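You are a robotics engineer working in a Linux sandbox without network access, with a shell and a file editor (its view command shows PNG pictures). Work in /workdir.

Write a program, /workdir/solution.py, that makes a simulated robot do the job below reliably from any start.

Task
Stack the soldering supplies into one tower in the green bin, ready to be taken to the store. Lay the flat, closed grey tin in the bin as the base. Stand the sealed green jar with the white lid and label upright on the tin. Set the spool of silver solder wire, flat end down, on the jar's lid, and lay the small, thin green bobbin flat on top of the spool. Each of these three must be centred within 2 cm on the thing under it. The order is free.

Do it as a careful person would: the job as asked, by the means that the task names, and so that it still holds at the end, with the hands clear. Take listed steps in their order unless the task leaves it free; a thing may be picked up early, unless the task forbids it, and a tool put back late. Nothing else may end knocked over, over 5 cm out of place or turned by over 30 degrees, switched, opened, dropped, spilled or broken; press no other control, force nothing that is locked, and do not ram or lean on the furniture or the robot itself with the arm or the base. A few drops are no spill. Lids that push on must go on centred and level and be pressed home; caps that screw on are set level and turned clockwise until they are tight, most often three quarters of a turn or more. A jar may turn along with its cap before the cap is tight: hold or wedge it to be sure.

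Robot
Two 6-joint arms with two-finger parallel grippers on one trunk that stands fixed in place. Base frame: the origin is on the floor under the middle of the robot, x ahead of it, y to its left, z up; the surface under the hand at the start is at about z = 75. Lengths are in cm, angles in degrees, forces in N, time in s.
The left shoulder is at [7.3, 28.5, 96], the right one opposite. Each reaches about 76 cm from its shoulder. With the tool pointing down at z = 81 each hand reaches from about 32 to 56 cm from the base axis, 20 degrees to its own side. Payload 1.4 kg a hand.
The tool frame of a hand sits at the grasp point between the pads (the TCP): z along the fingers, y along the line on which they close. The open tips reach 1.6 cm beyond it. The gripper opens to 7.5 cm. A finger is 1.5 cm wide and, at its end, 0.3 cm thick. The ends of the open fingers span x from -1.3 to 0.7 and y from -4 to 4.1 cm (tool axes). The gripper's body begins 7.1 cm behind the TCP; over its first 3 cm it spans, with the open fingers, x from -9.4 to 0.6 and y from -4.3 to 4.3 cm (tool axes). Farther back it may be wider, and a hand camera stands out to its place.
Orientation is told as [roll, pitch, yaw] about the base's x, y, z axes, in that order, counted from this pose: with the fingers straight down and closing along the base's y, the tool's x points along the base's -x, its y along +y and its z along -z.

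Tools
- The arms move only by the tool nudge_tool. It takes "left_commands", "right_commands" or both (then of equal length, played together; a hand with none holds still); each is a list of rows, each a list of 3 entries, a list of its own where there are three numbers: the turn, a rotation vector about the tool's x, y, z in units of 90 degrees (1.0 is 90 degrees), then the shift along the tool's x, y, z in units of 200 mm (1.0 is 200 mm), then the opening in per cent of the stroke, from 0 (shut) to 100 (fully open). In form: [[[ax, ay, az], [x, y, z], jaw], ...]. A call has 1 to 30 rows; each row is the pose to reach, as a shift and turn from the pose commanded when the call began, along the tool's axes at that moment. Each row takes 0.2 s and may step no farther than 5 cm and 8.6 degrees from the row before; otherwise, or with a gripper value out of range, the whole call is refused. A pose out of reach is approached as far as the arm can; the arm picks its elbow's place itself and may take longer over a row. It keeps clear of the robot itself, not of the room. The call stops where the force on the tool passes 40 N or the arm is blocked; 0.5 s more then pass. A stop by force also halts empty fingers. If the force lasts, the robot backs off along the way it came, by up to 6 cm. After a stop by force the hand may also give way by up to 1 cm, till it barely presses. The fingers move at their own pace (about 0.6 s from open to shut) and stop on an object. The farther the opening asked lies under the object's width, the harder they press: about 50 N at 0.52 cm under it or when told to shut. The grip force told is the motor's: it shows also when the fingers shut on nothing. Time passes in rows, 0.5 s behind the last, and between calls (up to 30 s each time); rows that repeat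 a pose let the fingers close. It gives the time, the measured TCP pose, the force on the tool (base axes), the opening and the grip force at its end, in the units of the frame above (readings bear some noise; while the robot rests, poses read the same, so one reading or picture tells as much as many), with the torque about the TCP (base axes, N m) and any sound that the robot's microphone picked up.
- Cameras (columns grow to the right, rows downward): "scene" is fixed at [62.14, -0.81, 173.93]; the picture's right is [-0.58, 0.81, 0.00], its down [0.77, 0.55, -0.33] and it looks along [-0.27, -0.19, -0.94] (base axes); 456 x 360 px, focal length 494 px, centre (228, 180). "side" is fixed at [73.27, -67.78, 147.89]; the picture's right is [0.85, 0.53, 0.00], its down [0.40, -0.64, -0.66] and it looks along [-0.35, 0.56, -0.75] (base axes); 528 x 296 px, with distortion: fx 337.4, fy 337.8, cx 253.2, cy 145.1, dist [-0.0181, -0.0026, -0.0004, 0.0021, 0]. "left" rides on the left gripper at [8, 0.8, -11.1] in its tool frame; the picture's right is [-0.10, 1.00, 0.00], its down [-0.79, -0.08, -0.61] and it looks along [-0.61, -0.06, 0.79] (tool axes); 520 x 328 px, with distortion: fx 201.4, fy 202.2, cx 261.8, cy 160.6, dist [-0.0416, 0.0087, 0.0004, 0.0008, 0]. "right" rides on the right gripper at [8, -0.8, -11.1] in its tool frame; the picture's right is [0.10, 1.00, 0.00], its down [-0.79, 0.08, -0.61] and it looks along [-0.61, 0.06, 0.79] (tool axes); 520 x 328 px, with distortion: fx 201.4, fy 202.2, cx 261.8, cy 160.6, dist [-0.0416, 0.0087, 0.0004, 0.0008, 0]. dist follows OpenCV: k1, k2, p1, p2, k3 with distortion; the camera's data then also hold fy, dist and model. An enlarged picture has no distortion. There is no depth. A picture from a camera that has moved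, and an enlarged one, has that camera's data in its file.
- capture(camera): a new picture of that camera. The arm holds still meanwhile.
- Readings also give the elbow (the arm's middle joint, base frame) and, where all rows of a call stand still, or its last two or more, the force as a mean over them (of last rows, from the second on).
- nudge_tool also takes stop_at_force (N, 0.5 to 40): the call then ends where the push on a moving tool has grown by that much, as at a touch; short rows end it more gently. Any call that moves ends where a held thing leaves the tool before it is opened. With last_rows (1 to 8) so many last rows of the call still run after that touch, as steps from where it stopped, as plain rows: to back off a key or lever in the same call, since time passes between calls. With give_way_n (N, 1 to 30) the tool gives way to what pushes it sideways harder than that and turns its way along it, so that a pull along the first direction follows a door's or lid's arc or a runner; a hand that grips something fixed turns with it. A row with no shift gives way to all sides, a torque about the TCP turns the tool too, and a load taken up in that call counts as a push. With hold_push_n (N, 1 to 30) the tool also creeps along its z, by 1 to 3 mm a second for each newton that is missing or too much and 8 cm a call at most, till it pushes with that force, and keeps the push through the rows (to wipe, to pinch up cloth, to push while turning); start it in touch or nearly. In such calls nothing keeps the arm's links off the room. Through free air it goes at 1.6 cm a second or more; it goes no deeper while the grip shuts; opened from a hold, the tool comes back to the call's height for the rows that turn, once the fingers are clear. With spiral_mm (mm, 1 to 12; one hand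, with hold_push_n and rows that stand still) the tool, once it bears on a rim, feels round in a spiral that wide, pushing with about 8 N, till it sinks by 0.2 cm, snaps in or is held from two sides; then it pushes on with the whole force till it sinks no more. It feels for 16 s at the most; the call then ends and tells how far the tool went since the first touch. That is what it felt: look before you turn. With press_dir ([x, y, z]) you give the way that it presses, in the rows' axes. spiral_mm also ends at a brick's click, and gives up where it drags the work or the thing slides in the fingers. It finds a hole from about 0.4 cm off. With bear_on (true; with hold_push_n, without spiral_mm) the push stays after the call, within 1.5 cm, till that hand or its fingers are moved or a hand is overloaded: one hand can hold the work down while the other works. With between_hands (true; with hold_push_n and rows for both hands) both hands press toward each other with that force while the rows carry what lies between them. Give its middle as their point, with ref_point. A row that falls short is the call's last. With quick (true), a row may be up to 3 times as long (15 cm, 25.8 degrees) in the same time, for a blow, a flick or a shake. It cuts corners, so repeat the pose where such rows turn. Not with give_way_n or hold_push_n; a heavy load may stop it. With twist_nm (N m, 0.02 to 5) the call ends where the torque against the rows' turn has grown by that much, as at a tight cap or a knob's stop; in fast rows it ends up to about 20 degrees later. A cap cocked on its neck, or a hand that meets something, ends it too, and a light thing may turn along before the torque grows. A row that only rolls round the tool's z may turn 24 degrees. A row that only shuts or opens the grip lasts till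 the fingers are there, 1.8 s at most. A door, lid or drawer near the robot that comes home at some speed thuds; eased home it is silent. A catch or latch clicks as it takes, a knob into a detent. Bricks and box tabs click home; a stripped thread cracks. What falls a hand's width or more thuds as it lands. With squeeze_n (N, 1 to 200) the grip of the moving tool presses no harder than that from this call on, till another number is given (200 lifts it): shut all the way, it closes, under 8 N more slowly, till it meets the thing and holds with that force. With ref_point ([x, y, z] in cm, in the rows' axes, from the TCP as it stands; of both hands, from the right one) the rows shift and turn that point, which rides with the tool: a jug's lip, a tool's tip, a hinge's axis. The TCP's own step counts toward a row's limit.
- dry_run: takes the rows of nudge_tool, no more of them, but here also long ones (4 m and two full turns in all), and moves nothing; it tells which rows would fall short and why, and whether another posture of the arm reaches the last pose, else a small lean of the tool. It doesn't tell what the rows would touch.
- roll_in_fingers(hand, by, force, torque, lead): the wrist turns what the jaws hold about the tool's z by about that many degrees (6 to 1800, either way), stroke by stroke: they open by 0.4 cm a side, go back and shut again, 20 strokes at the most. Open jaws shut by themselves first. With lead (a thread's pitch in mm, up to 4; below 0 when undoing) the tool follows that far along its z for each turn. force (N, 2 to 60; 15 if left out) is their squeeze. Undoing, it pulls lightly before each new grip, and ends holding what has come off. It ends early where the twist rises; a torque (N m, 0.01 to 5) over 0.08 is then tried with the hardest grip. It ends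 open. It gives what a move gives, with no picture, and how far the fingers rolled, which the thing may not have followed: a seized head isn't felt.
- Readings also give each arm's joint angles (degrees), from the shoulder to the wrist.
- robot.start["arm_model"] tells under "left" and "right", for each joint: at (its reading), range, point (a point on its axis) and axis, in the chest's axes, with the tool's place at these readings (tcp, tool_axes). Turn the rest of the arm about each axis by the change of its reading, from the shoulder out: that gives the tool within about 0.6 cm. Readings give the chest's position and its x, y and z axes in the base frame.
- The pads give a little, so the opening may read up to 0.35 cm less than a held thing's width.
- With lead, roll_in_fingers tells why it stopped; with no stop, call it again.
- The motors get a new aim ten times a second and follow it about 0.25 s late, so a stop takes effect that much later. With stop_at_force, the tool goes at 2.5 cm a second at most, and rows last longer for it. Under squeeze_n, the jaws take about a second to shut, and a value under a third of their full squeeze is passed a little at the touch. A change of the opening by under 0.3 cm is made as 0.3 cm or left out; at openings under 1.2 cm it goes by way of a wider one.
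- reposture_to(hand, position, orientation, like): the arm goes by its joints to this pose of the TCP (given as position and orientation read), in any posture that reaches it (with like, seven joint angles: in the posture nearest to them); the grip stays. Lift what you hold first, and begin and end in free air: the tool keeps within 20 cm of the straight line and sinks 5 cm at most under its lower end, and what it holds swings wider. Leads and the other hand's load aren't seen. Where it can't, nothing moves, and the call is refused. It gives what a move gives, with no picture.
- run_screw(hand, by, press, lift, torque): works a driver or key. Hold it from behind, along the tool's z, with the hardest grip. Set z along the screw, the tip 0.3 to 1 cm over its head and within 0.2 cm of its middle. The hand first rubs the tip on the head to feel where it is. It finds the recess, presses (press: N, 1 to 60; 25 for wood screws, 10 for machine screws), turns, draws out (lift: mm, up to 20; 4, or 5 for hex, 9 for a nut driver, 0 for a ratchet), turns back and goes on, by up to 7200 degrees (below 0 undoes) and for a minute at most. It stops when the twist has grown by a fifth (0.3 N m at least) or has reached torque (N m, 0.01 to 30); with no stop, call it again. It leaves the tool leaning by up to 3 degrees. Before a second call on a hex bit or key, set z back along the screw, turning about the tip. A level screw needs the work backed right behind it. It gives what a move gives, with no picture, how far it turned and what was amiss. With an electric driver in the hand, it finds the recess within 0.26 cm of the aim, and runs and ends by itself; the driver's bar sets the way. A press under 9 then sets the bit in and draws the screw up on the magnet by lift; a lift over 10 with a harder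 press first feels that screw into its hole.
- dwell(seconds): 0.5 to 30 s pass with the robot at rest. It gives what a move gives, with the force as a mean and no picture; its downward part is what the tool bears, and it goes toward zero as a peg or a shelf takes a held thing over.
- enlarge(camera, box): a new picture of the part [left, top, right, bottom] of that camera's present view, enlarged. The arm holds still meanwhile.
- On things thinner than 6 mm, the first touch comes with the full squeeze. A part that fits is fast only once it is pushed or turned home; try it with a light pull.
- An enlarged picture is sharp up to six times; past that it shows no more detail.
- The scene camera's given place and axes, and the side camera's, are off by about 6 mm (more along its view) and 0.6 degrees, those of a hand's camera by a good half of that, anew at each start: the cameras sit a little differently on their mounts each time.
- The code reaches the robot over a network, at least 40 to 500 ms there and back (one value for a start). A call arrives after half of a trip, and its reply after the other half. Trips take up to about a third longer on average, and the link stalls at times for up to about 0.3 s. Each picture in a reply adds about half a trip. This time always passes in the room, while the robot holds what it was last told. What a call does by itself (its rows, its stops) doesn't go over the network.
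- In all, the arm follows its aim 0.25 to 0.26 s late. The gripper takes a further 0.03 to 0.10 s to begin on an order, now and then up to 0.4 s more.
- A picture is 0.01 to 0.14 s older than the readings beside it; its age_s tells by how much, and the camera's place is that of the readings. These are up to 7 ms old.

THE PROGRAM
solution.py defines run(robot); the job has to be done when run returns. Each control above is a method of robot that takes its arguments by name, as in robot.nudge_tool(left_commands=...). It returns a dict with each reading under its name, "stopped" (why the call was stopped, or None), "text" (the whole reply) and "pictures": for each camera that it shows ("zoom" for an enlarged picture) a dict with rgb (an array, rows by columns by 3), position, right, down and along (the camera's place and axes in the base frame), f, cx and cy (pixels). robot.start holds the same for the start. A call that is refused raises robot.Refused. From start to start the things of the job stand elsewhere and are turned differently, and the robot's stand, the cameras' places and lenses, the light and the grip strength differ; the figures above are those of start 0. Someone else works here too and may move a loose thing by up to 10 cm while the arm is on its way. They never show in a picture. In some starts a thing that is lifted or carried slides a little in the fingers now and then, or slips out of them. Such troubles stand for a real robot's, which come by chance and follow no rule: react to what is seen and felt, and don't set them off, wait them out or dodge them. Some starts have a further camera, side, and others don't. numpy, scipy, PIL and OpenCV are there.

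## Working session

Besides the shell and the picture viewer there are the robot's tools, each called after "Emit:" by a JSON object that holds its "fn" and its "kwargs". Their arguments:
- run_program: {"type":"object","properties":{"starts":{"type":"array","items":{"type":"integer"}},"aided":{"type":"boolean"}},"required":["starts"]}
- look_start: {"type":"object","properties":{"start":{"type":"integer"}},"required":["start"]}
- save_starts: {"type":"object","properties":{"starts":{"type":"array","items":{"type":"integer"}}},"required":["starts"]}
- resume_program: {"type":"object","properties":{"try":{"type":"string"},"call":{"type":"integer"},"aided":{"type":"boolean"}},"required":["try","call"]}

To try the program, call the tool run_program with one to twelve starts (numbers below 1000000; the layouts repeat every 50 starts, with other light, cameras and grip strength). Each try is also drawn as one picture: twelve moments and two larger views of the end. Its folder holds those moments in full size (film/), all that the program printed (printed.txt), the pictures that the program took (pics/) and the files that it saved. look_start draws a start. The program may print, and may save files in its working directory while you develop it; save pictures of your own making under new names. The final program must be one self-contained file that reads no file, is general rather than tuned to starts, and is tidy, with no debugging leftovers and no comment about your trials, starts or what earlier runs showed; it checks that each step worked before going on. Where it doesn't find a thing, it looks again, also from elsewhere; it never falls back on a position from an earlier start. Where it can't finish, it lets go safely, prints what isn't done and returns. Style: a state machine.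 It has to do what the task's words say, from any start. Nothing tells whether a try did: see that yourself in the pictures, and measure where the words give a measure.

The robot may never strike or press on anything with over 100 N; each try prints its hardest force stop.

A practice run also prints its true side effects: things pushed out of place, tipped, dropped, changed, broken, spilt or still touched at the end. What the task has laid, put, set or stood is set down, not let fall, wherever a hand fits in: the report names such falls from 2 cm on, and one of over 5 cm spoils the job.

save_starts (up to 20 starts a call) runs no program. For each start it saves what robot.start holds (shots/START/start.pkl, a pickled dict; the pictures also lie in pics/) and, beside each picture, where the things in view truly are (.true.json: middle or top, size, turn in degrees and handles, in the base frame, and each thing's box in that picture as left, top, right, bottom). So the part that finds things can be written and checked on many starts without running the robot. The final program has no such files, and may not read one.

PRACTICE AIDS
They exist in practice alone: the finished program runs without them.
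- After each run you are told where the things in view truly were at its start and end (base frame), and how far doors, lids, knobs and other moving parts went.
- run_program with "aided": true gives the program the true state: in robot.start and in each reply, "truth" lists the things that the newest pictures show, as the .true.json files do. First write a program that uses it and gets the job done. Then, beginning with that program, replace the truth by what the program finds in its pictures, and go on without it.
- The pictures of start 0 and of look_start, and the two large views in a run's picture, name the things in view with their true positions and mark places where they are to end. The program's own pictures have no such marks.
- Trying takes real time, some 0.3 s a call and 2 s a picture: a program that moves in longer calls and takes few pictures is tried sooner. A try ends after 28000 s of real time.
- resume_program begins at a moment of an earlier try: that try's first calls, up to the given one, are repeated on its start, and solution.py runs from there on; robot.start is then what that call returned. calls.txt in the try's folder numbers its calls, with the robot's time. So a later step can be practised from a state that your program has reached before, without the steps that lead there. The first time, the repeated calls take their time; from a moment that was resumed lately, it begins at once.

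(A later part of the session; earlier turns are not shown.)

```bash
cd /workdir && ls -la . src && cat src/a_geom.py src/b_shapes.py
```

```text
.:
total 156
drwxr-xr-x  7 agent agent  4096 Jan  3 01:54 .
drwxr-xr-x 22 root  root   4096 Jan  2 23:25 ..
-rw-r--r--  1 agent agent  1184 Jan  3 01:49 dev.py
-rw-r--r--  1 agent agent  8002 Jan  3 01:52 edge.pkl
-rw-r--r--  1 agent agent 77144 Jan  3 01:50 fixed.pkl
-rw-r--r--  1 agent agent   802 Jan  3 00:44 kin0.py
-rw-r--r--  1 agent agent  1546 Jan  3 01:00 meas.py
drwxr-xr-x  2 agent agent  4096 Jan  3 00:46 pics
drwxr-xr-x  4 agent agent  4096 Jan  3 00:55 runs
drwxr-xr-x 52 agent agent  4096 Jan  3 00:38 shots
-rw-r--r--  1 agent agent  6106 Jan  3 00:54 solution.py
drwxr-xr-x  2 agent agent  4096 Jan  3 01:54 src
drwxr-xr-x  3 agent agent  4096 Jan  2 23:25 start0
-rw-r--r--  1 agent agent  1804 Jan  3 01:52 t_env.py
-rw-r--r--  1 agent agent  2422 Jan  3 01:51 t_fing.py
-rw-r--r--  1 agent agent  1265 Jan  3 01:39 t_fixed.py
-rw-r--r--  1 agent agent   987 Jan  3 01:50 t_hand.py
-rw-r--r--  1 agent agent  1463 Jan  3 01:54 t_plan.py
-rw-r--r--  1 agent agent  1299 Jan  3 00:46 util.py

src:
total 80
drwxr-xr-x 2 agent agent  4096 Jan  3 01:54 .
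drwxr-xr-x 7 agent agent  4096 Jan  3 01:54 ..
-rw-r--r-- 1 agent agent  3217 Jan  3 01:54 a_geom.py
-rw-r--r-- 1 agent agent  9758 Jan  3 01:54 b_shapes.py
-rw-r--r-- 1 agent agent 15229 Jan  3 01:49 c_vision.py
-rw-r--r-- 1 agent agent  4947 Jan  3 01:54 d_arm.py
-rw-r--r-- 1 agent agent 20941 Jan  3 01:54 e_plan.py
-rw-r--r-- 1 agent agent  1372 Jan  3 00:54 x_exp2.py
-rw-r--r-- 1 agent agent  1666 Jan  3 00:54 x_probe.py
import dataclasses
import enum
import functools
import itertools

import cv2
import numpy as np
from scipy.sparse.csgraph import dijkstra
from scipy.spatial.distance import cdist
from scipy.spatial.transform import Rotation

# ---------------------------------------------------------------------------
# Geometry (cm, degrees; poses are 4 x 4 matrices in the base frame)
# ---------------------------------------------------------------------------

BENCH_Z = 75.0
UP = np.array([0.0, 0.0, 1.0])


def unit(v):
    return v / np.maximum(np.linalg.norm(v, axis=-1, keepdims=True), 1e-9)


def wrap(angle, period=360.0):
    return (angle + period / 2) % period - period / 2


def ramp(x, low, high):
    return np.clip((x - low) / (high - low), 0.0, 1.0)


def heading(yaw):
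    a = np.radians(yaw)
    return np.stack([np.cos(a), np.sin(a), np.zeros_like(a)], -1)


def frame(x, y, z, origin):
    """Pose(s) from three axes and an origin."""
    top = np.stack(np.broadcast_arrays(x, y, z, origin), -1)
    pose = np.zeros(top.shape[:-2] + (4, 4))
    pose[..., :3, :] = top
    pose[..., 3, 3] = 1.0
    return pose


def upright(origin, yaw=0.0):
    yaw = np.asarray(yaw, float)
    return frame(heading(yaw), heading(yaw + 90), UP, np.asarray(origin, float))


def tool_pose(spot):
    """Tool pose(s) for spots [x, y, z, yaw, lean]: level jaws, fingers leaning out along yaw."""
    spot = np.asarray(spot, float)
    lean = np.radians(spot[..., 4:5])
    y = heading(spot[..., 3] + 90)
    z = np.sin(lean) * heading(spot[..., 3]) - np.cos(lean) * UP
    return frame(np.cross(y, z), y, z, spot[..., :3])


def spot_of(pose):
    yaw = np.degrees(np.arctan2(-pose[0, 1], pose[1, 1]))
    lean = np.degrees(np.arctan2(pose[:3, 2] @ heading(yaw), -pose[2, 2]))
    return np.array([*pose[:3, 3], yaw, lean])


def yaw_of(pose):
    return np.degrees(np.arctan2(pose[1, 0], pose[0, 0]))


def tilt_of(pose):
    return np.degrees(np.arccos(np.clip(pose[2, 2], -1, 1)))


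def inverse(pose):
    return np.linalg.inv(pose)


def carry(pose, points):
    """Points (n x 3) taken through one pose or a stack of poses."""
    return points @ np.swapaxes(pose[..., :3, :3], -1, -2) + pose[..., None, :3, 3]


def local(pose, points):
    return (points - pose[:3, 3]) @ pose[:3, :3]


def shifted(pose, shift):
    pose = pose.copy()
    pose[..., :3, 3] += shift
    return pose


def nudged(twist, pivot):
    """The motion that shifts by twist[:3] and turns by twist[3:] (radians) about a pivot."""
    motion = np.eye(4)
    motion[:3, :3] = Rotation.from_rotvec(twist[3:]).as_matrix()
    motion[:3, 3] = twist[:3] + pivot - motion[:3, :3] @ pivot
    return motion


def turn_between(a, b):
    """Rotation vector (degrees, base axes) that takes a's axes to b's."""
    return Rotation.from_matrix(b[:3, :3] @ a[:3, :3].T).as_rotvec(degrees=True)


def gap_between(a, b):
    return np.linalg.norm(b[:3, 3] - a[:3, 3]), np.linalg.norm(turn_between(a, b))


def blend(a, b, part):
    twist = np.r_[b[:3, 3] - a[:3, 3], np.radians(turn_between(a, b))]
    return nudged(twist * part, a[:3, 3]) @ a


def grid(*axes):
    return np.stack(np.meshgrid(*axes, indexing="ij"), -1).reshape(-1, len(axes)).astype(float)


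# ---------------------------------------------------------------------------
# Shapes of the things (each in its own frame, origin in the middle of its foot)
# ---------------------------------------------------------------------------


class Box:
    def __init__(self, low, high):
        self.middle = (np.array(low, float) + high) / 2
        self.half = (np.array(high, float) - low) / 2

    def distance(self, points):
        d = np.abs(points - self.middle) - self.half
        x, y, z = d[..., 0], d[..., 1], d[..., 2]
        outside = np.sqrt(np.maximum(x, 0) ** 2 + np.maximum(y, 0) ** 2 + np.maximum(z, 0) ** 2)
        return outside + np.minimum(np.maximum(np.maximum(x, y), z), 0)

    def hides(self, eye, points):
        way = points - eye + 1e-9
        a = (self.middle - self.half + 0.04 - eye) / way
        b = (self.middle + self.half - 0.04 - eye) / way
        enter, leave = np.minimum(a, b).max(1), np.maximum(a, b).min(1)
        return np.maximum(enter, 0) < np.minimum(leave, 1)


class Cylinder:
    def __init__(self, radius, low, high):
        self.radius, self.low, self.high = radius, low, high

    def distance(self, points):
        r = np.hypot(points[..., 0], points[..., 1]) - self.radius
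        z = np.maximum(self.low - points[..., 2], points[..., 2] - self.high)
        return np.hypot(np.maximum(r, 0), np.maximum(z, 0)) + np.minimum(np.maximum(r, z), 0)

    def hides(self, eye, points):
        way = points - eye + 1e-9
        a, b = (way[:, :2] ** 2).sum(1), way[:, :2] @ eye[:2]
        root = np.sqrt(np.maximum(b * b - a * (eye[:2] @ eye[:2] - (self.radius - 0.04) ** 2), 0))
        ends = (np.array([[self.low + 0.04], [self.high - 0.04]]) - eye[2]) / way[:, 2]
        enter = np.maximum((-b - root) / a, ends.min(0))
        leave = np.minimum((-b + root) / a, ends.max(0))
        return np.maximum(enter, 0) < np.minimum(leave, 1)


# What the picture shows on the inner side of an edge.
GREEN, ORANGE, BRIGHTER, DARKER, ANY = range(5)


def edge_rows(points, along, outward, kind):
    """Edge samples as rows of [point, direction of the edge, way to its outer side, kind]."""
    columns = np.broadcast_arrays(points, along, np.asarray(outward, float))
    return np.column_stack([*columns, np.full(len(points), kind)])


def line(a, b, outward, kind, count):
    a, b = np.array(a, float), np.array(b, float)
    part = (np.arange(count)[:, None] + 0.8) / (count + 0.6)
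    return edge_rows(a + part * (b - a), unit(b - a), outward, kind)


def circle(radius, z, kind, count, outward=None, x=0.0):
    yaws = np.arange(count) * 360.0 / count
    spokes = heading(yaws)
    outward = spokes if outward is None else outward
    return edge_rows(radius * spokes + [x, 0, z], heading(yaws + 90), outward, kind)


def rectangle(half_x, half_y, z, kind, spacing, spread=1.0, rise=0.0, x=0.0):
    sides = []
    for s in (-1, 1):
        sides.append(line([x + s * half_x, -half_y, z], [x + s * half_x, half_y, z],
                          [s * spread, 0, rise], kind, round(2 * half_y / spacing)))
        sides.append(line([x - half_x, s * half_y, z], [x + half_x, s * half_y, z],
                          [0, s * spread, rise], kind, round(2 * half_x / spacing)))
    return np.vstack(sides)


def flanks(eye, radius, low, high, kind, count):
    """The two lines at which an upright cylinder turns out of sight."""
    bearing = np.degrees(np.arctan2(eye[1], eye[0]))
    aside = np.degrees(np.arccos(min(1.0, radius / np.hypot(eye[0], eye[1]))))
    spokes = heading(np.array([bearing - aside, bearing + aside]))
    return np.vstack([line(radius * s + low * UP, radius * s + high * UP, s, kind, count) for s in spokes])


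def drum(radius, height):
    """Small spheres round both rims of a cylinder."""
    ring = (radius - 0.35) * heading(np.arange(0.0, 360, 36))
    return np.vstack([np.column_stack([ring + z * UP, np.full(10, 0.45)]) for z in (0.45, height - 0.45)])


class Shape:
    """Sizes: `width` between the jaws, `radius` over all, `period` of the looks in yaw."""

    anchor = 0.0  # how far along x the middle of its plainest mark lies
    search = (0.25, 3, 8)  # cell (cm), cells tried round a rough find, step in yaw
    tip = 0.12  # height of the fingertips over its foot when it is gripped


class Tin(Shape):
    name, height, width, radius, period, anchor = "tin", 1.4, 5.5, 5.7, 360, 2.6
    solids = [Box([-5, -2.75, 0.28], [5, 2.75, 1.12]), Box([-4.72, -2.47, 0], [4.72, 2.47, 1.4])]
    spheres = grid([-4.4, -2.2, 0, 2.2, 4.4], [-2.15, 0, 2.15], [0.7], [0.7])
    outline = np.vstack([circle(1.3, 1.4, ORANGE, 28, x=2.6),
                         rectangle(2.25, 1.5, 1.4, BRIGHTER, 0.6, x=-2.2),
                         rectangle(4.72, 2.47, 1.4, ANY, 0.7),
                         rectangle(5.0, 2.75, 1.12, ANY, 0.9)])

    def edges(self, eye):
        return self.outline

    def pattern(self, x, y):
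        """How the top looks from above: (feature, where it shows, how little it may count)."""
        dot = np.hypot(x - 2.6, y)
        top = (abs(x) < 4.7) & (abs(y) < 2.4)
        return [("orange", dot < 1.1, 0.0), ("pale", top & (dot > 1.7) & (dot < 2.6), -0.6),
                ("busy", (abs(x + 2.2) < 2.0) & (abs(y) < 1.2), 0.5), ("pale", top & (x < 0), 0.3)]


class Jar(Shape):
    name, height, width, radius, period, tip = "jar", 6.3, 6.2, 3.1, 0, 1.7
    spheres = drum(3.1, 6.3)
    solids = [Cylinder(3.1, 0, 4.3), Cylinder(2.6, 4.2, 6.3)]
    outline = np.vstack([circle(2.6, 6.3, BRIGHTER, 48), circle(3.1, 0.0, GREEN, 48, -UP),
                         circle(3.1, 4.3, ANY, 20)])

    def edges(self, eye):
        return np.vstack([self.outline, flanks(eye, 3.1, 0, 4.3, ANY, 8), flanks(eye, 2.6, 4.8, 6.3, ANY, 3)])

    def pattern(self, x, y):
        r = np.hypot(x, y)
        return [("white", r < 2.3, -1.0), ("smooth", r < 1.7, 0.0), ("marked", (r > 2.7) & (r < 3.7), 0.3)]


class Reel(Shape):
    """A green disc with a white label in its middle."""

    period = 180

    def pattern(self, x, y):
        r = np.hypot(x, y)
        off_label = np.maximum(abs(x) - self.label[0], abs(y) - self.label[1])
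        return [("green", (r < self.radius - 0.1) & (off_label > 0.2), -0.5), ("not green", off_label < -0.1, -0.2),
                ("not green", abs(r - self.radius - 0.5) < 0.25, 0.6)]


class Spool(Reel):
    name, height, width, radius, label, tip = "spool", 4.0, 5.8, 2.93, (1.8, 1.0), 1.2
    spheres = drum(2.93, 4.0)
    solids = [Cylinder(2.93, 0, 0.2), Cylinder(2.5, 0, 4.0), Cylinder(2.93, 3.8, 4.0)]
    outline = np.vstack([circle(2.93, 4.0, GREEN, 48), circle(2.93, 3.8, GREEN, 48, -UP),
                         circle(2.93, 0.0, GREEN, 36, -UP), rectangle(1.8, 1.0, 4.0, GREEN, 0.45, -1.0)])

    def edges(self, eye):
        return np.vstack([far_rim_only(self.outline, eye, 4.0, 2.9), flanks(eye, 2.5, 0.2, 3.8, ANY, 4)])


class Bobbin(Reel):
    name, height, width, radius, label = "bobbin", 0.9, 4.3, 2.15, (1.2, 0.9)
    spheres = drum(2.15, 0.9)
    solids = [Cylinder(2.15, 0, 0.9)]
    outline = np.vstack([circle(2.15, 0.9, GREEN, 48), circle(2.15, 0.0, GREEN, 48, -UP),
                         rectangle(1.2, 0.9, 0.9, GREEN, 0.35, -1.0)])

    def edges(self, eye):
        return far_rim_only(self.outline, eye, 0.9, 2.1)


def far_rim_only(edges, eye, z, radius):
    """Leaves out the near part of a top rim, where green meets green."""
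    on_rim = (abs(edges[:, 2] - z) < 0.01) & (np.hypot(edges[:, 0], edges[:, 1]) > radius)
    return edges[~(on_rim & facing(edges, eye))]


def facing(edges, eye):
    return ((eye - edges[:, :3]) * edges[:, 6:9]).sum(1) > 0


class Bin(Shape):
    name, height, width, radius, period = "bin", 6.0, 0.8, 12.7, 180
    floor, inner, search, tip = 0.4, np.array([9.6, 7.1]), (0.5, 10, 5), 3.9
    spheres = grid(np.linspace(-9, 9, 8), np.linspace(-6.9, 6.9, 7), [1.0], [1.0])
    solids = [Box([-10, -7.5, 0], [10, 7.5, 0.4]),
              Box([-10, -7.5, 0], [-9.6, 7.5, 6]), Box([9.6, -7.5, 0], [10, 7.5, 6]),
              Box([-10, -7.5, 0], [10, -7.1, 6]), Box([-10, 7.1, 0], [10, 7.5, 6]),
              Box([-10, -7.9, 5.3], [10, -7.1, 5.8]), Box([-10, 7.1, 5.3], [10, 7.9, 5.8])]
    rim = np.vstack([line([s * 10, -7.5, 6], [s * 10, 7.5, 6], [s, 0, 0], GREEN, 22) for s in (-1, 1)]
                    + [line([-10, s * 7.9, 5.8], [10, s * 7.9, 5.8], [0, s, 0], GREEN, 28) for s in (-1, 1)])
    outline = np.vstack([rectangle(10, 7.5, 0, GREEN, 0.9, 0.0, -1.0), rectangle(9.6, 7.1, 6, ANY, 1.2)])

    def edges(self, eye):
        rim = self.rim.copy()
        behind_wall = (rim[:, 2] < 6) & (eye[2] - 6 < 0.5 * abs(eye[1] - rim[:, 1]))
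        rim[behind_wall, 1:3] *= [7.5 / 7.9, 6 / 5.8]
        return np.vstack([rim[~facing(rim, eye)], self.outline])

    def pattern(self, x, y):
        out = np.maximum(abs(x) - 10, abs(y) - 7.9)
        return [("green", (out < -0.2) & (out > -1.2), -1.0), ("green", out < 0, 0.3),
                ("not green", (out > 0.2) & (out < 1.0), 0.35)]


class Tray(Shape):
    """The black tray of transformers, which is only to be kept clear of."""

    name, height, radius, period, search = "tray", 2.5, 16.2, 180, (0.8, 8, 6)
    solids = [Box([-13.4, -9, 0], [13.4, 9, 2.5]), Box([-8, -4, 0], [8, 4, 5.0])]
    outline = rectangle(13.2, 9.0, 2.5, DARKER, 1.2)

    def edges(self, eye):
        return self.outline

    def pattern(self, x, y):
        out = np.maximum(abs(x) - 13.2, abs(y) - 9)
        return [("dark", (out < -0.4) & (out > -3), -1.0), ("pale", (out > 0.4) & (out < 1.6), 0.1),
                ("yellow", (abs(x) < 6) & (abs(y) < 3), 0.05)]


TIN, JAR, SPOOL, BOBBIN, BIN, TRAY = Tin(), Jar(), Spool(), Bobbin(), Bin(), Tray()
TOWER = [TIN, JAR, SPOOL, BOBBIN]
```

```bash
cd /workdir && cat src/c_vision.py
```

```text
# ---------------------------------------------------------------------------
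# Vision
# ---------------------------------------------------------------------------


class Body:
    """A shape at a pose. `doubt` is how far off that may be: x, y, z (cm) and three turns (degrees)."""

    def __init__(self, shape, pose, doubt=(0.5, 0.5, 0.02, 0.1, 0.1, 8.0), riding=False):
        self.shape, self.pose, self.doubt, self.riding = shape, pose, doubt, riding
        self.match = 0.0  # share of its visible edges that the picture confirms
        self.shown = 0.0  # share of its edges that nothing else hides
        self.score = 0.0

    @property
    def place(self):
        return self.pose[:3, 3]

    def hides(self, eye, points):
        eye, points = local(self.pose, eye), local(self.pose, points)
        hidden = np.zeros(len(points), bool)
        for solid in self.shape.solids:
            hidden |= solid.hides(eye, points)
        return hidden


class Stencil:
    """How a shape's top looks from straight above, as kernels for each yaw."""

    def __init__(self, shape):
        self.cell, self.roam, yaw_step = (0.5, 10, 5) if shape is BIN else (0.25, 3, 8)
        self.reach = int((shape.radius + shape.anchor + 1.0) / self.cell)
        self.yaws = np.arange(0.0, max(shape.period, 1), yaw_step)
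        span = np.arange(-self.reach, self.reach + 1) * self.cell
        offsets = grid(span, span, [0]).reshape(len(span), len(span), 3)
        rim = shape.edges(np.array([0.1, 0.0, 500.0]))
        rim = rim[rim[:, 2] > shape.height - 0.3]
        areas, lines = [], np.zeros((3, len(self.yaws), len(span), len(span)), np.float32)
        for k, turn in enumerate(upright([0, 0, 0], self.yaws)[:, :3, :3]):
            x, y, _ = np.moveaxis(offsets @ turn, -1, 0)
            self.names, wheres, self.leasts = zip(*shape.pattern(x + shape.anchor, y))
            areas.append([where / where.sum() for where in wheres])
            cells = ((rim[:, :3] - [shape.anchor, 0, 0]) @ turn.T / self.cell + self.reach).round().astype(int)
            tx, ty, _ = turn @ rim[:, 3:6].T
            for kernel, values in zip(lines[:, k], (ty * ty - tx * tx, -2 * tx * ty, 1.0)):
                np.add.at(kernel, (cells[:, 0], cells[:, 1]), values / len(rim))
        self.areas, self.lines = np.array(areas, np.float32).swapaxes(0, 1), lines

    @staticmethod
    @functools.cache
    def of(shape):
        return Stencil(shape)

    def score(self, total, features, grain, known):
        agree = total(grain[0], self.lines[0]) + total(grain[1], self.lines[1])
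        score = 0.15 + 0.85 * ramp(agree / np.maximum(total(known, self.lines[2]), 0.6), 0, 0.9)
        for feature, area, least in zip(features, self.areas, self.leasts):
            share = total(feature, area) / np.maximum(total(known, area), 0.5)
            score = score * np.maximum(least + (1 - least) * share, 0)
        return score


class View:
    """One picture with its camera and its colour features."""

    def __init__(self, picture, tint=None):
        self.pose = frame(*(np.asarray(picture[k], float) for k in ("right", "down", "along", "position")))
        self.pose[:3, :3] = Rotation.from_matrix(self.pose[:3, :3]).as_matrix()
        self.focal = np.array([picture["f"], picture.get("fy", picture["f"])])
        self.centre = np.array([picture["cx"], picture["cy"]]) - 0.5
        self.lens = picture.get("dist", np.zeros(5))
        rgb = cv2.GaussianBlur(np.asarray(picture["rgb"], np.float32), (0, 0), 0.6)
        self.size = np.array(rgb.shape[1::-1])
        neutral = rgb[::3, ::3].reshape(-1, 3)
        neutral = np.vstack([neutral[neutral.min(1) > 0.65 * neutral.max(1)], [[160, 160, 160]]])
        level = max(np.percentile(neutral.mean(1), 80), 110.0)
        if tint is None:
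            tint = np.median(neutral[neutral.mean(1) > 0.75 * min(level, 200)], axis=0)
        self.tint = tint / tint.mean()
        self.rgb = (rgb / (self.tint * level)).astype(np.float32)
        self.clear = np.ones(rgb.shape[:2], np.float32)
        self.features = self.colour_features()

    def colour_features(self):
        r, g, b = cv2.split(self.rgb)
        grey = (r + g + b) / 3
        green = ramp((g - np.maximum(r, 0.5 * (r + b))) / (g + 0.1), 0.1, 0.26) * ramp(g - b, -0.01, 0.02)
        orange = ramp((r - b) / (r + 0.05), 0.3, 0.5) * ramp((r - g) / (r + 0.05), 0.08, 0.18) * ramp(r, 0.35, 0.5)
        plain = 1 - ramp(np.ptp(self.rgb, axis=2) / (grey + 0.1), 0.22, 0.4)
        slope = np.hypot(cv2.Sobel(grey, -1, 1, 0), cv2.Sobel(grey, -1, 0, 1)) / (8 * (grey + 0.2))
        busy = ramp(cv2.GaussianBlur(slope, (0, 0), 1.0), 0.012, 0.035)
        pale = plain * ramp(grey, 0.25, 0.42)
        return {"green": green, "not green": 1 - green, "orange": orange, "pale": pale, "grey": grey,
                "white": plain * ramp(grey, 0.55, 0.8), "busy": busy, "smooth": 1 - busy,
                "marked": np.maximum(busy * pale, green)}

    @property
    def eye(self):
        return self.pose[:3, 3]

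    def project(self, points):
        p = local(self.pose, points)
        depth = np.maximum(p[..., 2], 0.45 * np.hypot(p[..., 0], p[..., 1]) + 1e-6)
        x, y = p[..., 0] / depth, p[..., 1] / depth
        k1, k2, p1, p2, k3 = self.lens
        r = x * x + y * y
        gain = 1 + r * (k1 + r * (k2 + r * k3))
        bent = [x * gain + 2 * p1 * x * y + p2 * (r + 2 * x * x), y * gain + p1 * (r + 2 * y * y) + 2 * p2 * x * y]
        return np.stack(bent, -1) * self.focal + self.centre

    def sample(self, image, pixels, border=cv2.BORDER_CONSTANT):
        table = pixels.astype(np.float32).reshape(len(pixels), -1, 2)
        values = cv2.remap(image, table, None, cv2.INTER_LINEAR, borderMode=border)
        return values.reshape(pixels.shape[:-1] + image.shape[2:])

    def sees(self, points):
        pixels = self.project(points)
        inside = ((pixels > 3) & (pixels < self.size - 4)).all(-1)
        return inside & (self.sample(self.clear, pixels) > 0.99)

    def scale_at(self, point):
        """Pixels per cm."""
        return self.focal[0] / max(local(self.pose, point)[2], 5.0)

    def blank(self, hull, margin):
        """Marks the picture of a convex part of the robot as telling nothing."""
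        outline = cv2.convexHull(self.project(hull).round().astype(np.int32))
        cv2.fillConvexPoly(self.clear, outline, 0)
        cv2.polylines(self.clear, [outline], True, 0, 2 * margin + 1)

    # -- searching ------------------------------------------------------------

    def top_view(self, points, names):
        """The named features, the grain of the edges and what is known at all, at points of a level plane."""
        pixels = self.project(points)
        known = cv2.erode(self.sample(self.clear, pixels), np.ones((3, 3)))
        grey = self.sample(self.features["grey"], pixels, cv2.BORDER_REPLICATE)
        grey = cv2.GaussianBlur(np.log(grey + 0.2), (0, 0), 0.7)
        dx, dy = cv2.Sobel(grey, -1, 0, 1), cv2.Sobel(grey, -1, 1, 0)
        power = dx * dx + dy * dy + 0.08 ** 2
        grain = [known * (dx * dx - dy * dy) / power, known * 2 * dx * dy / power]
        return [known * self.sample(self.features[name], pixels) for name in names], grain, known

    def candidates(self, shape, foot_z, low, high, count):
        """Likely (score, pose) of a shape that stands at a height between two corners, the best first."""
        stencil = Stencil.of(shape)
        cell, reach, roam = stencil.cell, stencil.reach, stencil.roam
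        border = reach + roam
        rim = border * cell + shape.anchor
        xs, ys = (np.arange(a - rim, b + rim + cell, cell) for a, b in zip(low, high))
        points = grid(xs, ys, [foot_z + shape.height]).reshape(len(xs), len(ys), 3)
        images = self.top_view(points, stencil.names)

        def any_yaw(image, kernels):
            return cv2.filter2D(image, -1, kernels.mean(0))[border:-border, border:-border]

        def each_yaw(image, kernels):
            patch = image[i:i + 2 * border + 1, j:j + 2 * border + 1]
            windows = np.lib.stride_tricks.sliding_window_view(patch, kernels.shape[1:])
            return np.tensordot(windows, kernels, ((2, 3), (1, 2)))

        rough = stencil.score(any_yaw, *images).astype(np.float32)
        least = max(0.01, 0.25 * rough.max())
        found = []
        for _ in range(2 * count):
            i, j = np.unravel_index(rough.argmax(), rough.shape)
            if rough[i, j] < least:
                break
            cv2.circle(rough, (int(j), int(i)), roam + 3, 0, -1)
            fine = stencil.score(each_yaw, *images)
            for _ in range(2 if shape is BIN else 1):
                a, b, k = np.unravel_index(fine.argmax(), fine.shape)
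                yaw = stencil.yaws[k]
                origin = points[i + reach + a, j + reach + b] - shape.anchor * heading(yaw) - shape.height * UP
                found.append((fine[a, b, k], upright(origin, yaw)))
                fine[:, :, abs(wrap(stencil.yaws - yaw, 180)) < 40] = 0
        found.sort(key=lambda item: -item[0])
        return [item for item in found[:count] if item[0] > max(0.04, 0.4 * found[0][0])]

    def colour_match(self, body):
        """How well the colours on a body's top fit its pattern (0 to 1)."""
        shape = body.shape
        span = np.arange(-shape.radius - 1, shape.radius + 1, 0.4 if shape is BIN else 0.2)
        points = grid(span, span, [shape.height])
        score = 1.0
        for name, where, least in shape.pattern(points[:, 0], points[:, 1]):
            spots = carry(body.pose, points[where])
            spots = spots[self.sees(spots)]
            if least <= 0:
                share = self.sample(self.features[name], self.project(spots)).mean() if len(spots) else 0.7
                score *= max(least + (1 - least) * share, 0)
        return score

    # -- fitting --------------------------------------------------------------

    def visible_edges(self, body, others):
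        edges = body.shape.edges(local(body.pose, self.eye))
        turn = body.pose[:3, :3].T
        edges = np.column_stack([carry(body.pose, edges[:, :3]), edges[:, 3:6] @ turn,
                                 edges[:, 6:9] @ turn, edges[:, 9]])
        edges = edges[~body.hides(self.eye, edges[:, :3])]
        seen = self.sees(edges[:, :3]) if len(edges) else np.zeros(0, bool)
        for other in others:
            if other.shape is not body.shape:
                seen &= ~other.hides(self.eye, edges[:, :3])
        body.shown = seen.sum() / max(len(seen), 1)
        return edges[seen]

    def find_edges(self, edges, gate):
        """Looks across each edge: (offset in pixels, trust, pixels per cm of shift along each base axis)."""
        points, kind = edges[:, :3], edges[:, 9:10]
        pixels = self.project(points)
        slopes = np.stack([self.project(points + 0.01 * axis) - pixels for axis in np.eye(3)], -1) / 0.01
        along = unit(np.einsum("nij,nj->ni", slopes, edges[:, 3:6]))
        across = along[:, ::-1] * [1, -1]
        across *= np.where(np.einsum("ni,nij,nj->n", across, slopes, edges[:, 6:9]) < 0, -1, 1)[:, None]
        half = int(min(2.5 * gate, 40)) + 5
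        steps = np.arange(-half, half + 1)
        track = pixels[:, None] + steps[:, None] * across[:, None]

        def profile(image):
            return sum(self.sample(image, track + k * along[:, None], cv2.BORDER_REPLICATE) for k in (-1.2, 0, 1.2)) / 3

        rgb, green, orange = profile(self.rgb), profile(self.features["green"]), profile(self.features["orange"])
        change = (rgb[:, 2:] - rgb[:, :-2]) / (rgb.mean((1, 2), keepdims=True) + 0.2)
        size = np.linalg.norm(change, axis=2)
        before, peak, after = size[:, :-2], size[:, 1:-1], size[:, 2:]
        darkens = change[:, 1:-1].sum(2) < 0
        fitting = np.select(
            [kind == GREEN, kind == ORANGE, kind == BRIGHTER, kind == DARKER],
            [green[:, :-4] * (1 - 0.6 * green[:, 4:]), orange[:, :-4] * (1 - 0.9 * orange[:, 4:]),
             np.where(darkens, 1.0, 0.3) * (1 - green[:, :-4]), np.where(darkens, 0.0, 1.0)], 0.7)
        trust = fitting * ramp(peak, 0.015, 0.06) * (0.6 + 0.4 * ramp(peak, 0.06, 0.4))
        trust *= (peak >= before) & (peak > after) & (self.sample(self.clear, track[:, 2:-2]) > 0.99)
        offset = steps[2:-2] + 0.5 * (after - before) / np.maximum(2 * peak - before - after, 1e-6)
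        pick = np.arange(len(points)), (trust * np.exp(-0.5 * (steps[2:-2] / (gate + 0.5)) ** 2)).argmax(1)
        return np.clip(offset[pick], -half, half), trust[pick], np.einsum("ni,nij->nj", across, slopes)

    def fit(self, bodies, others=(), slack=0.5, doubt=np.full(6, 1e-3), pivot=np.zeros(3)):
        """Moves the bodies, and the camera within its doubt about a pivot, till their edges lie on the picture's."""
        spread = np.vstack([doubt] + [body.doubt for body in bodies]) * np.repeat([1, np.pi / 180], 3)
        prior = 1 / spread.ravel() ** 2
        moved = np.zeros_like(prior)
        for slack in slack * 0.65 ** np.arange(8):
            parts = [self.edge_equations(bodies, i, others, slack, pivot) for i in range(len(bodies))]
            parts = [part for part in parts if part]
            if not parts:
                break
            slopes, offset, weight, gate = (np.concatenate(column) for column in zip(*parts))
            step = np.zeros_like(prior)
            for widen in (2.0, 1.3, 1.0):
                robust = weight / (1 + ((offset - slopes @ step) / (widen * gate)) ** 2) ** 2
                step = np.linalg.solve(slopes.T * robust @ slopes + np.diag(prior),
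                                       slopes.T @ (robust * offset) - prior * moved)
            moved += step
            camera_motion = nudged(step[:6], pivot)
            self.pose = camera_motion @ self.pose
            for body, twist in zip(bodies, step[6:].reshape(-1, 6)):
                body.pose = nudged(twist, body.place) @ body.pose
                if body.riding:
                    body.pose = camera_motion @ body.pose
        for body in bodies:
            self.rate(body, [*bodies, *others])

    def edge_equations(self, bodies, index, others, slack, pivot):
        body = bodies[index]
        edges = self.visible_edges(body, [*bodies, *others])
        if len(edges) < 8:
            return None
        scale = self.scale_at(edges[:, :3].mean(0))
        gate = max(slack * scale, 0.9 + 0.04 * scale)
        offset, trust, slope = self.find_edges(edges, gate)
        slopes = np.zeros((len(edges), len(bodies) + 1, 6))
        slopes[:, index + 1] = np.hstack([slope, np.cross(edges[:, :3] - body.place, slope)])
        if not body.riding:
            slopes[:, 0] = -np.hstack([slope, np.cross(edges[:, :3] - pivot, slope)])
        return slopes.reshape(len(edges), -1), offset, trust / gate ** 2, np.full(len(edges), gate)

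    def rate(self, body, others):
        edges = self.visible_edges(body, others)
        body.match = 0.0
        if len(edges) >= 8:
            gate = 1.2 + 0.06 * self.scale_at(edges[:, :3].mean(0))
            offset, trust, _ = self.find_edges(edges, gate)
            body.match = np.mean((abs(offset) < gate) * ramp(trust, 0.05, 0.25))
```

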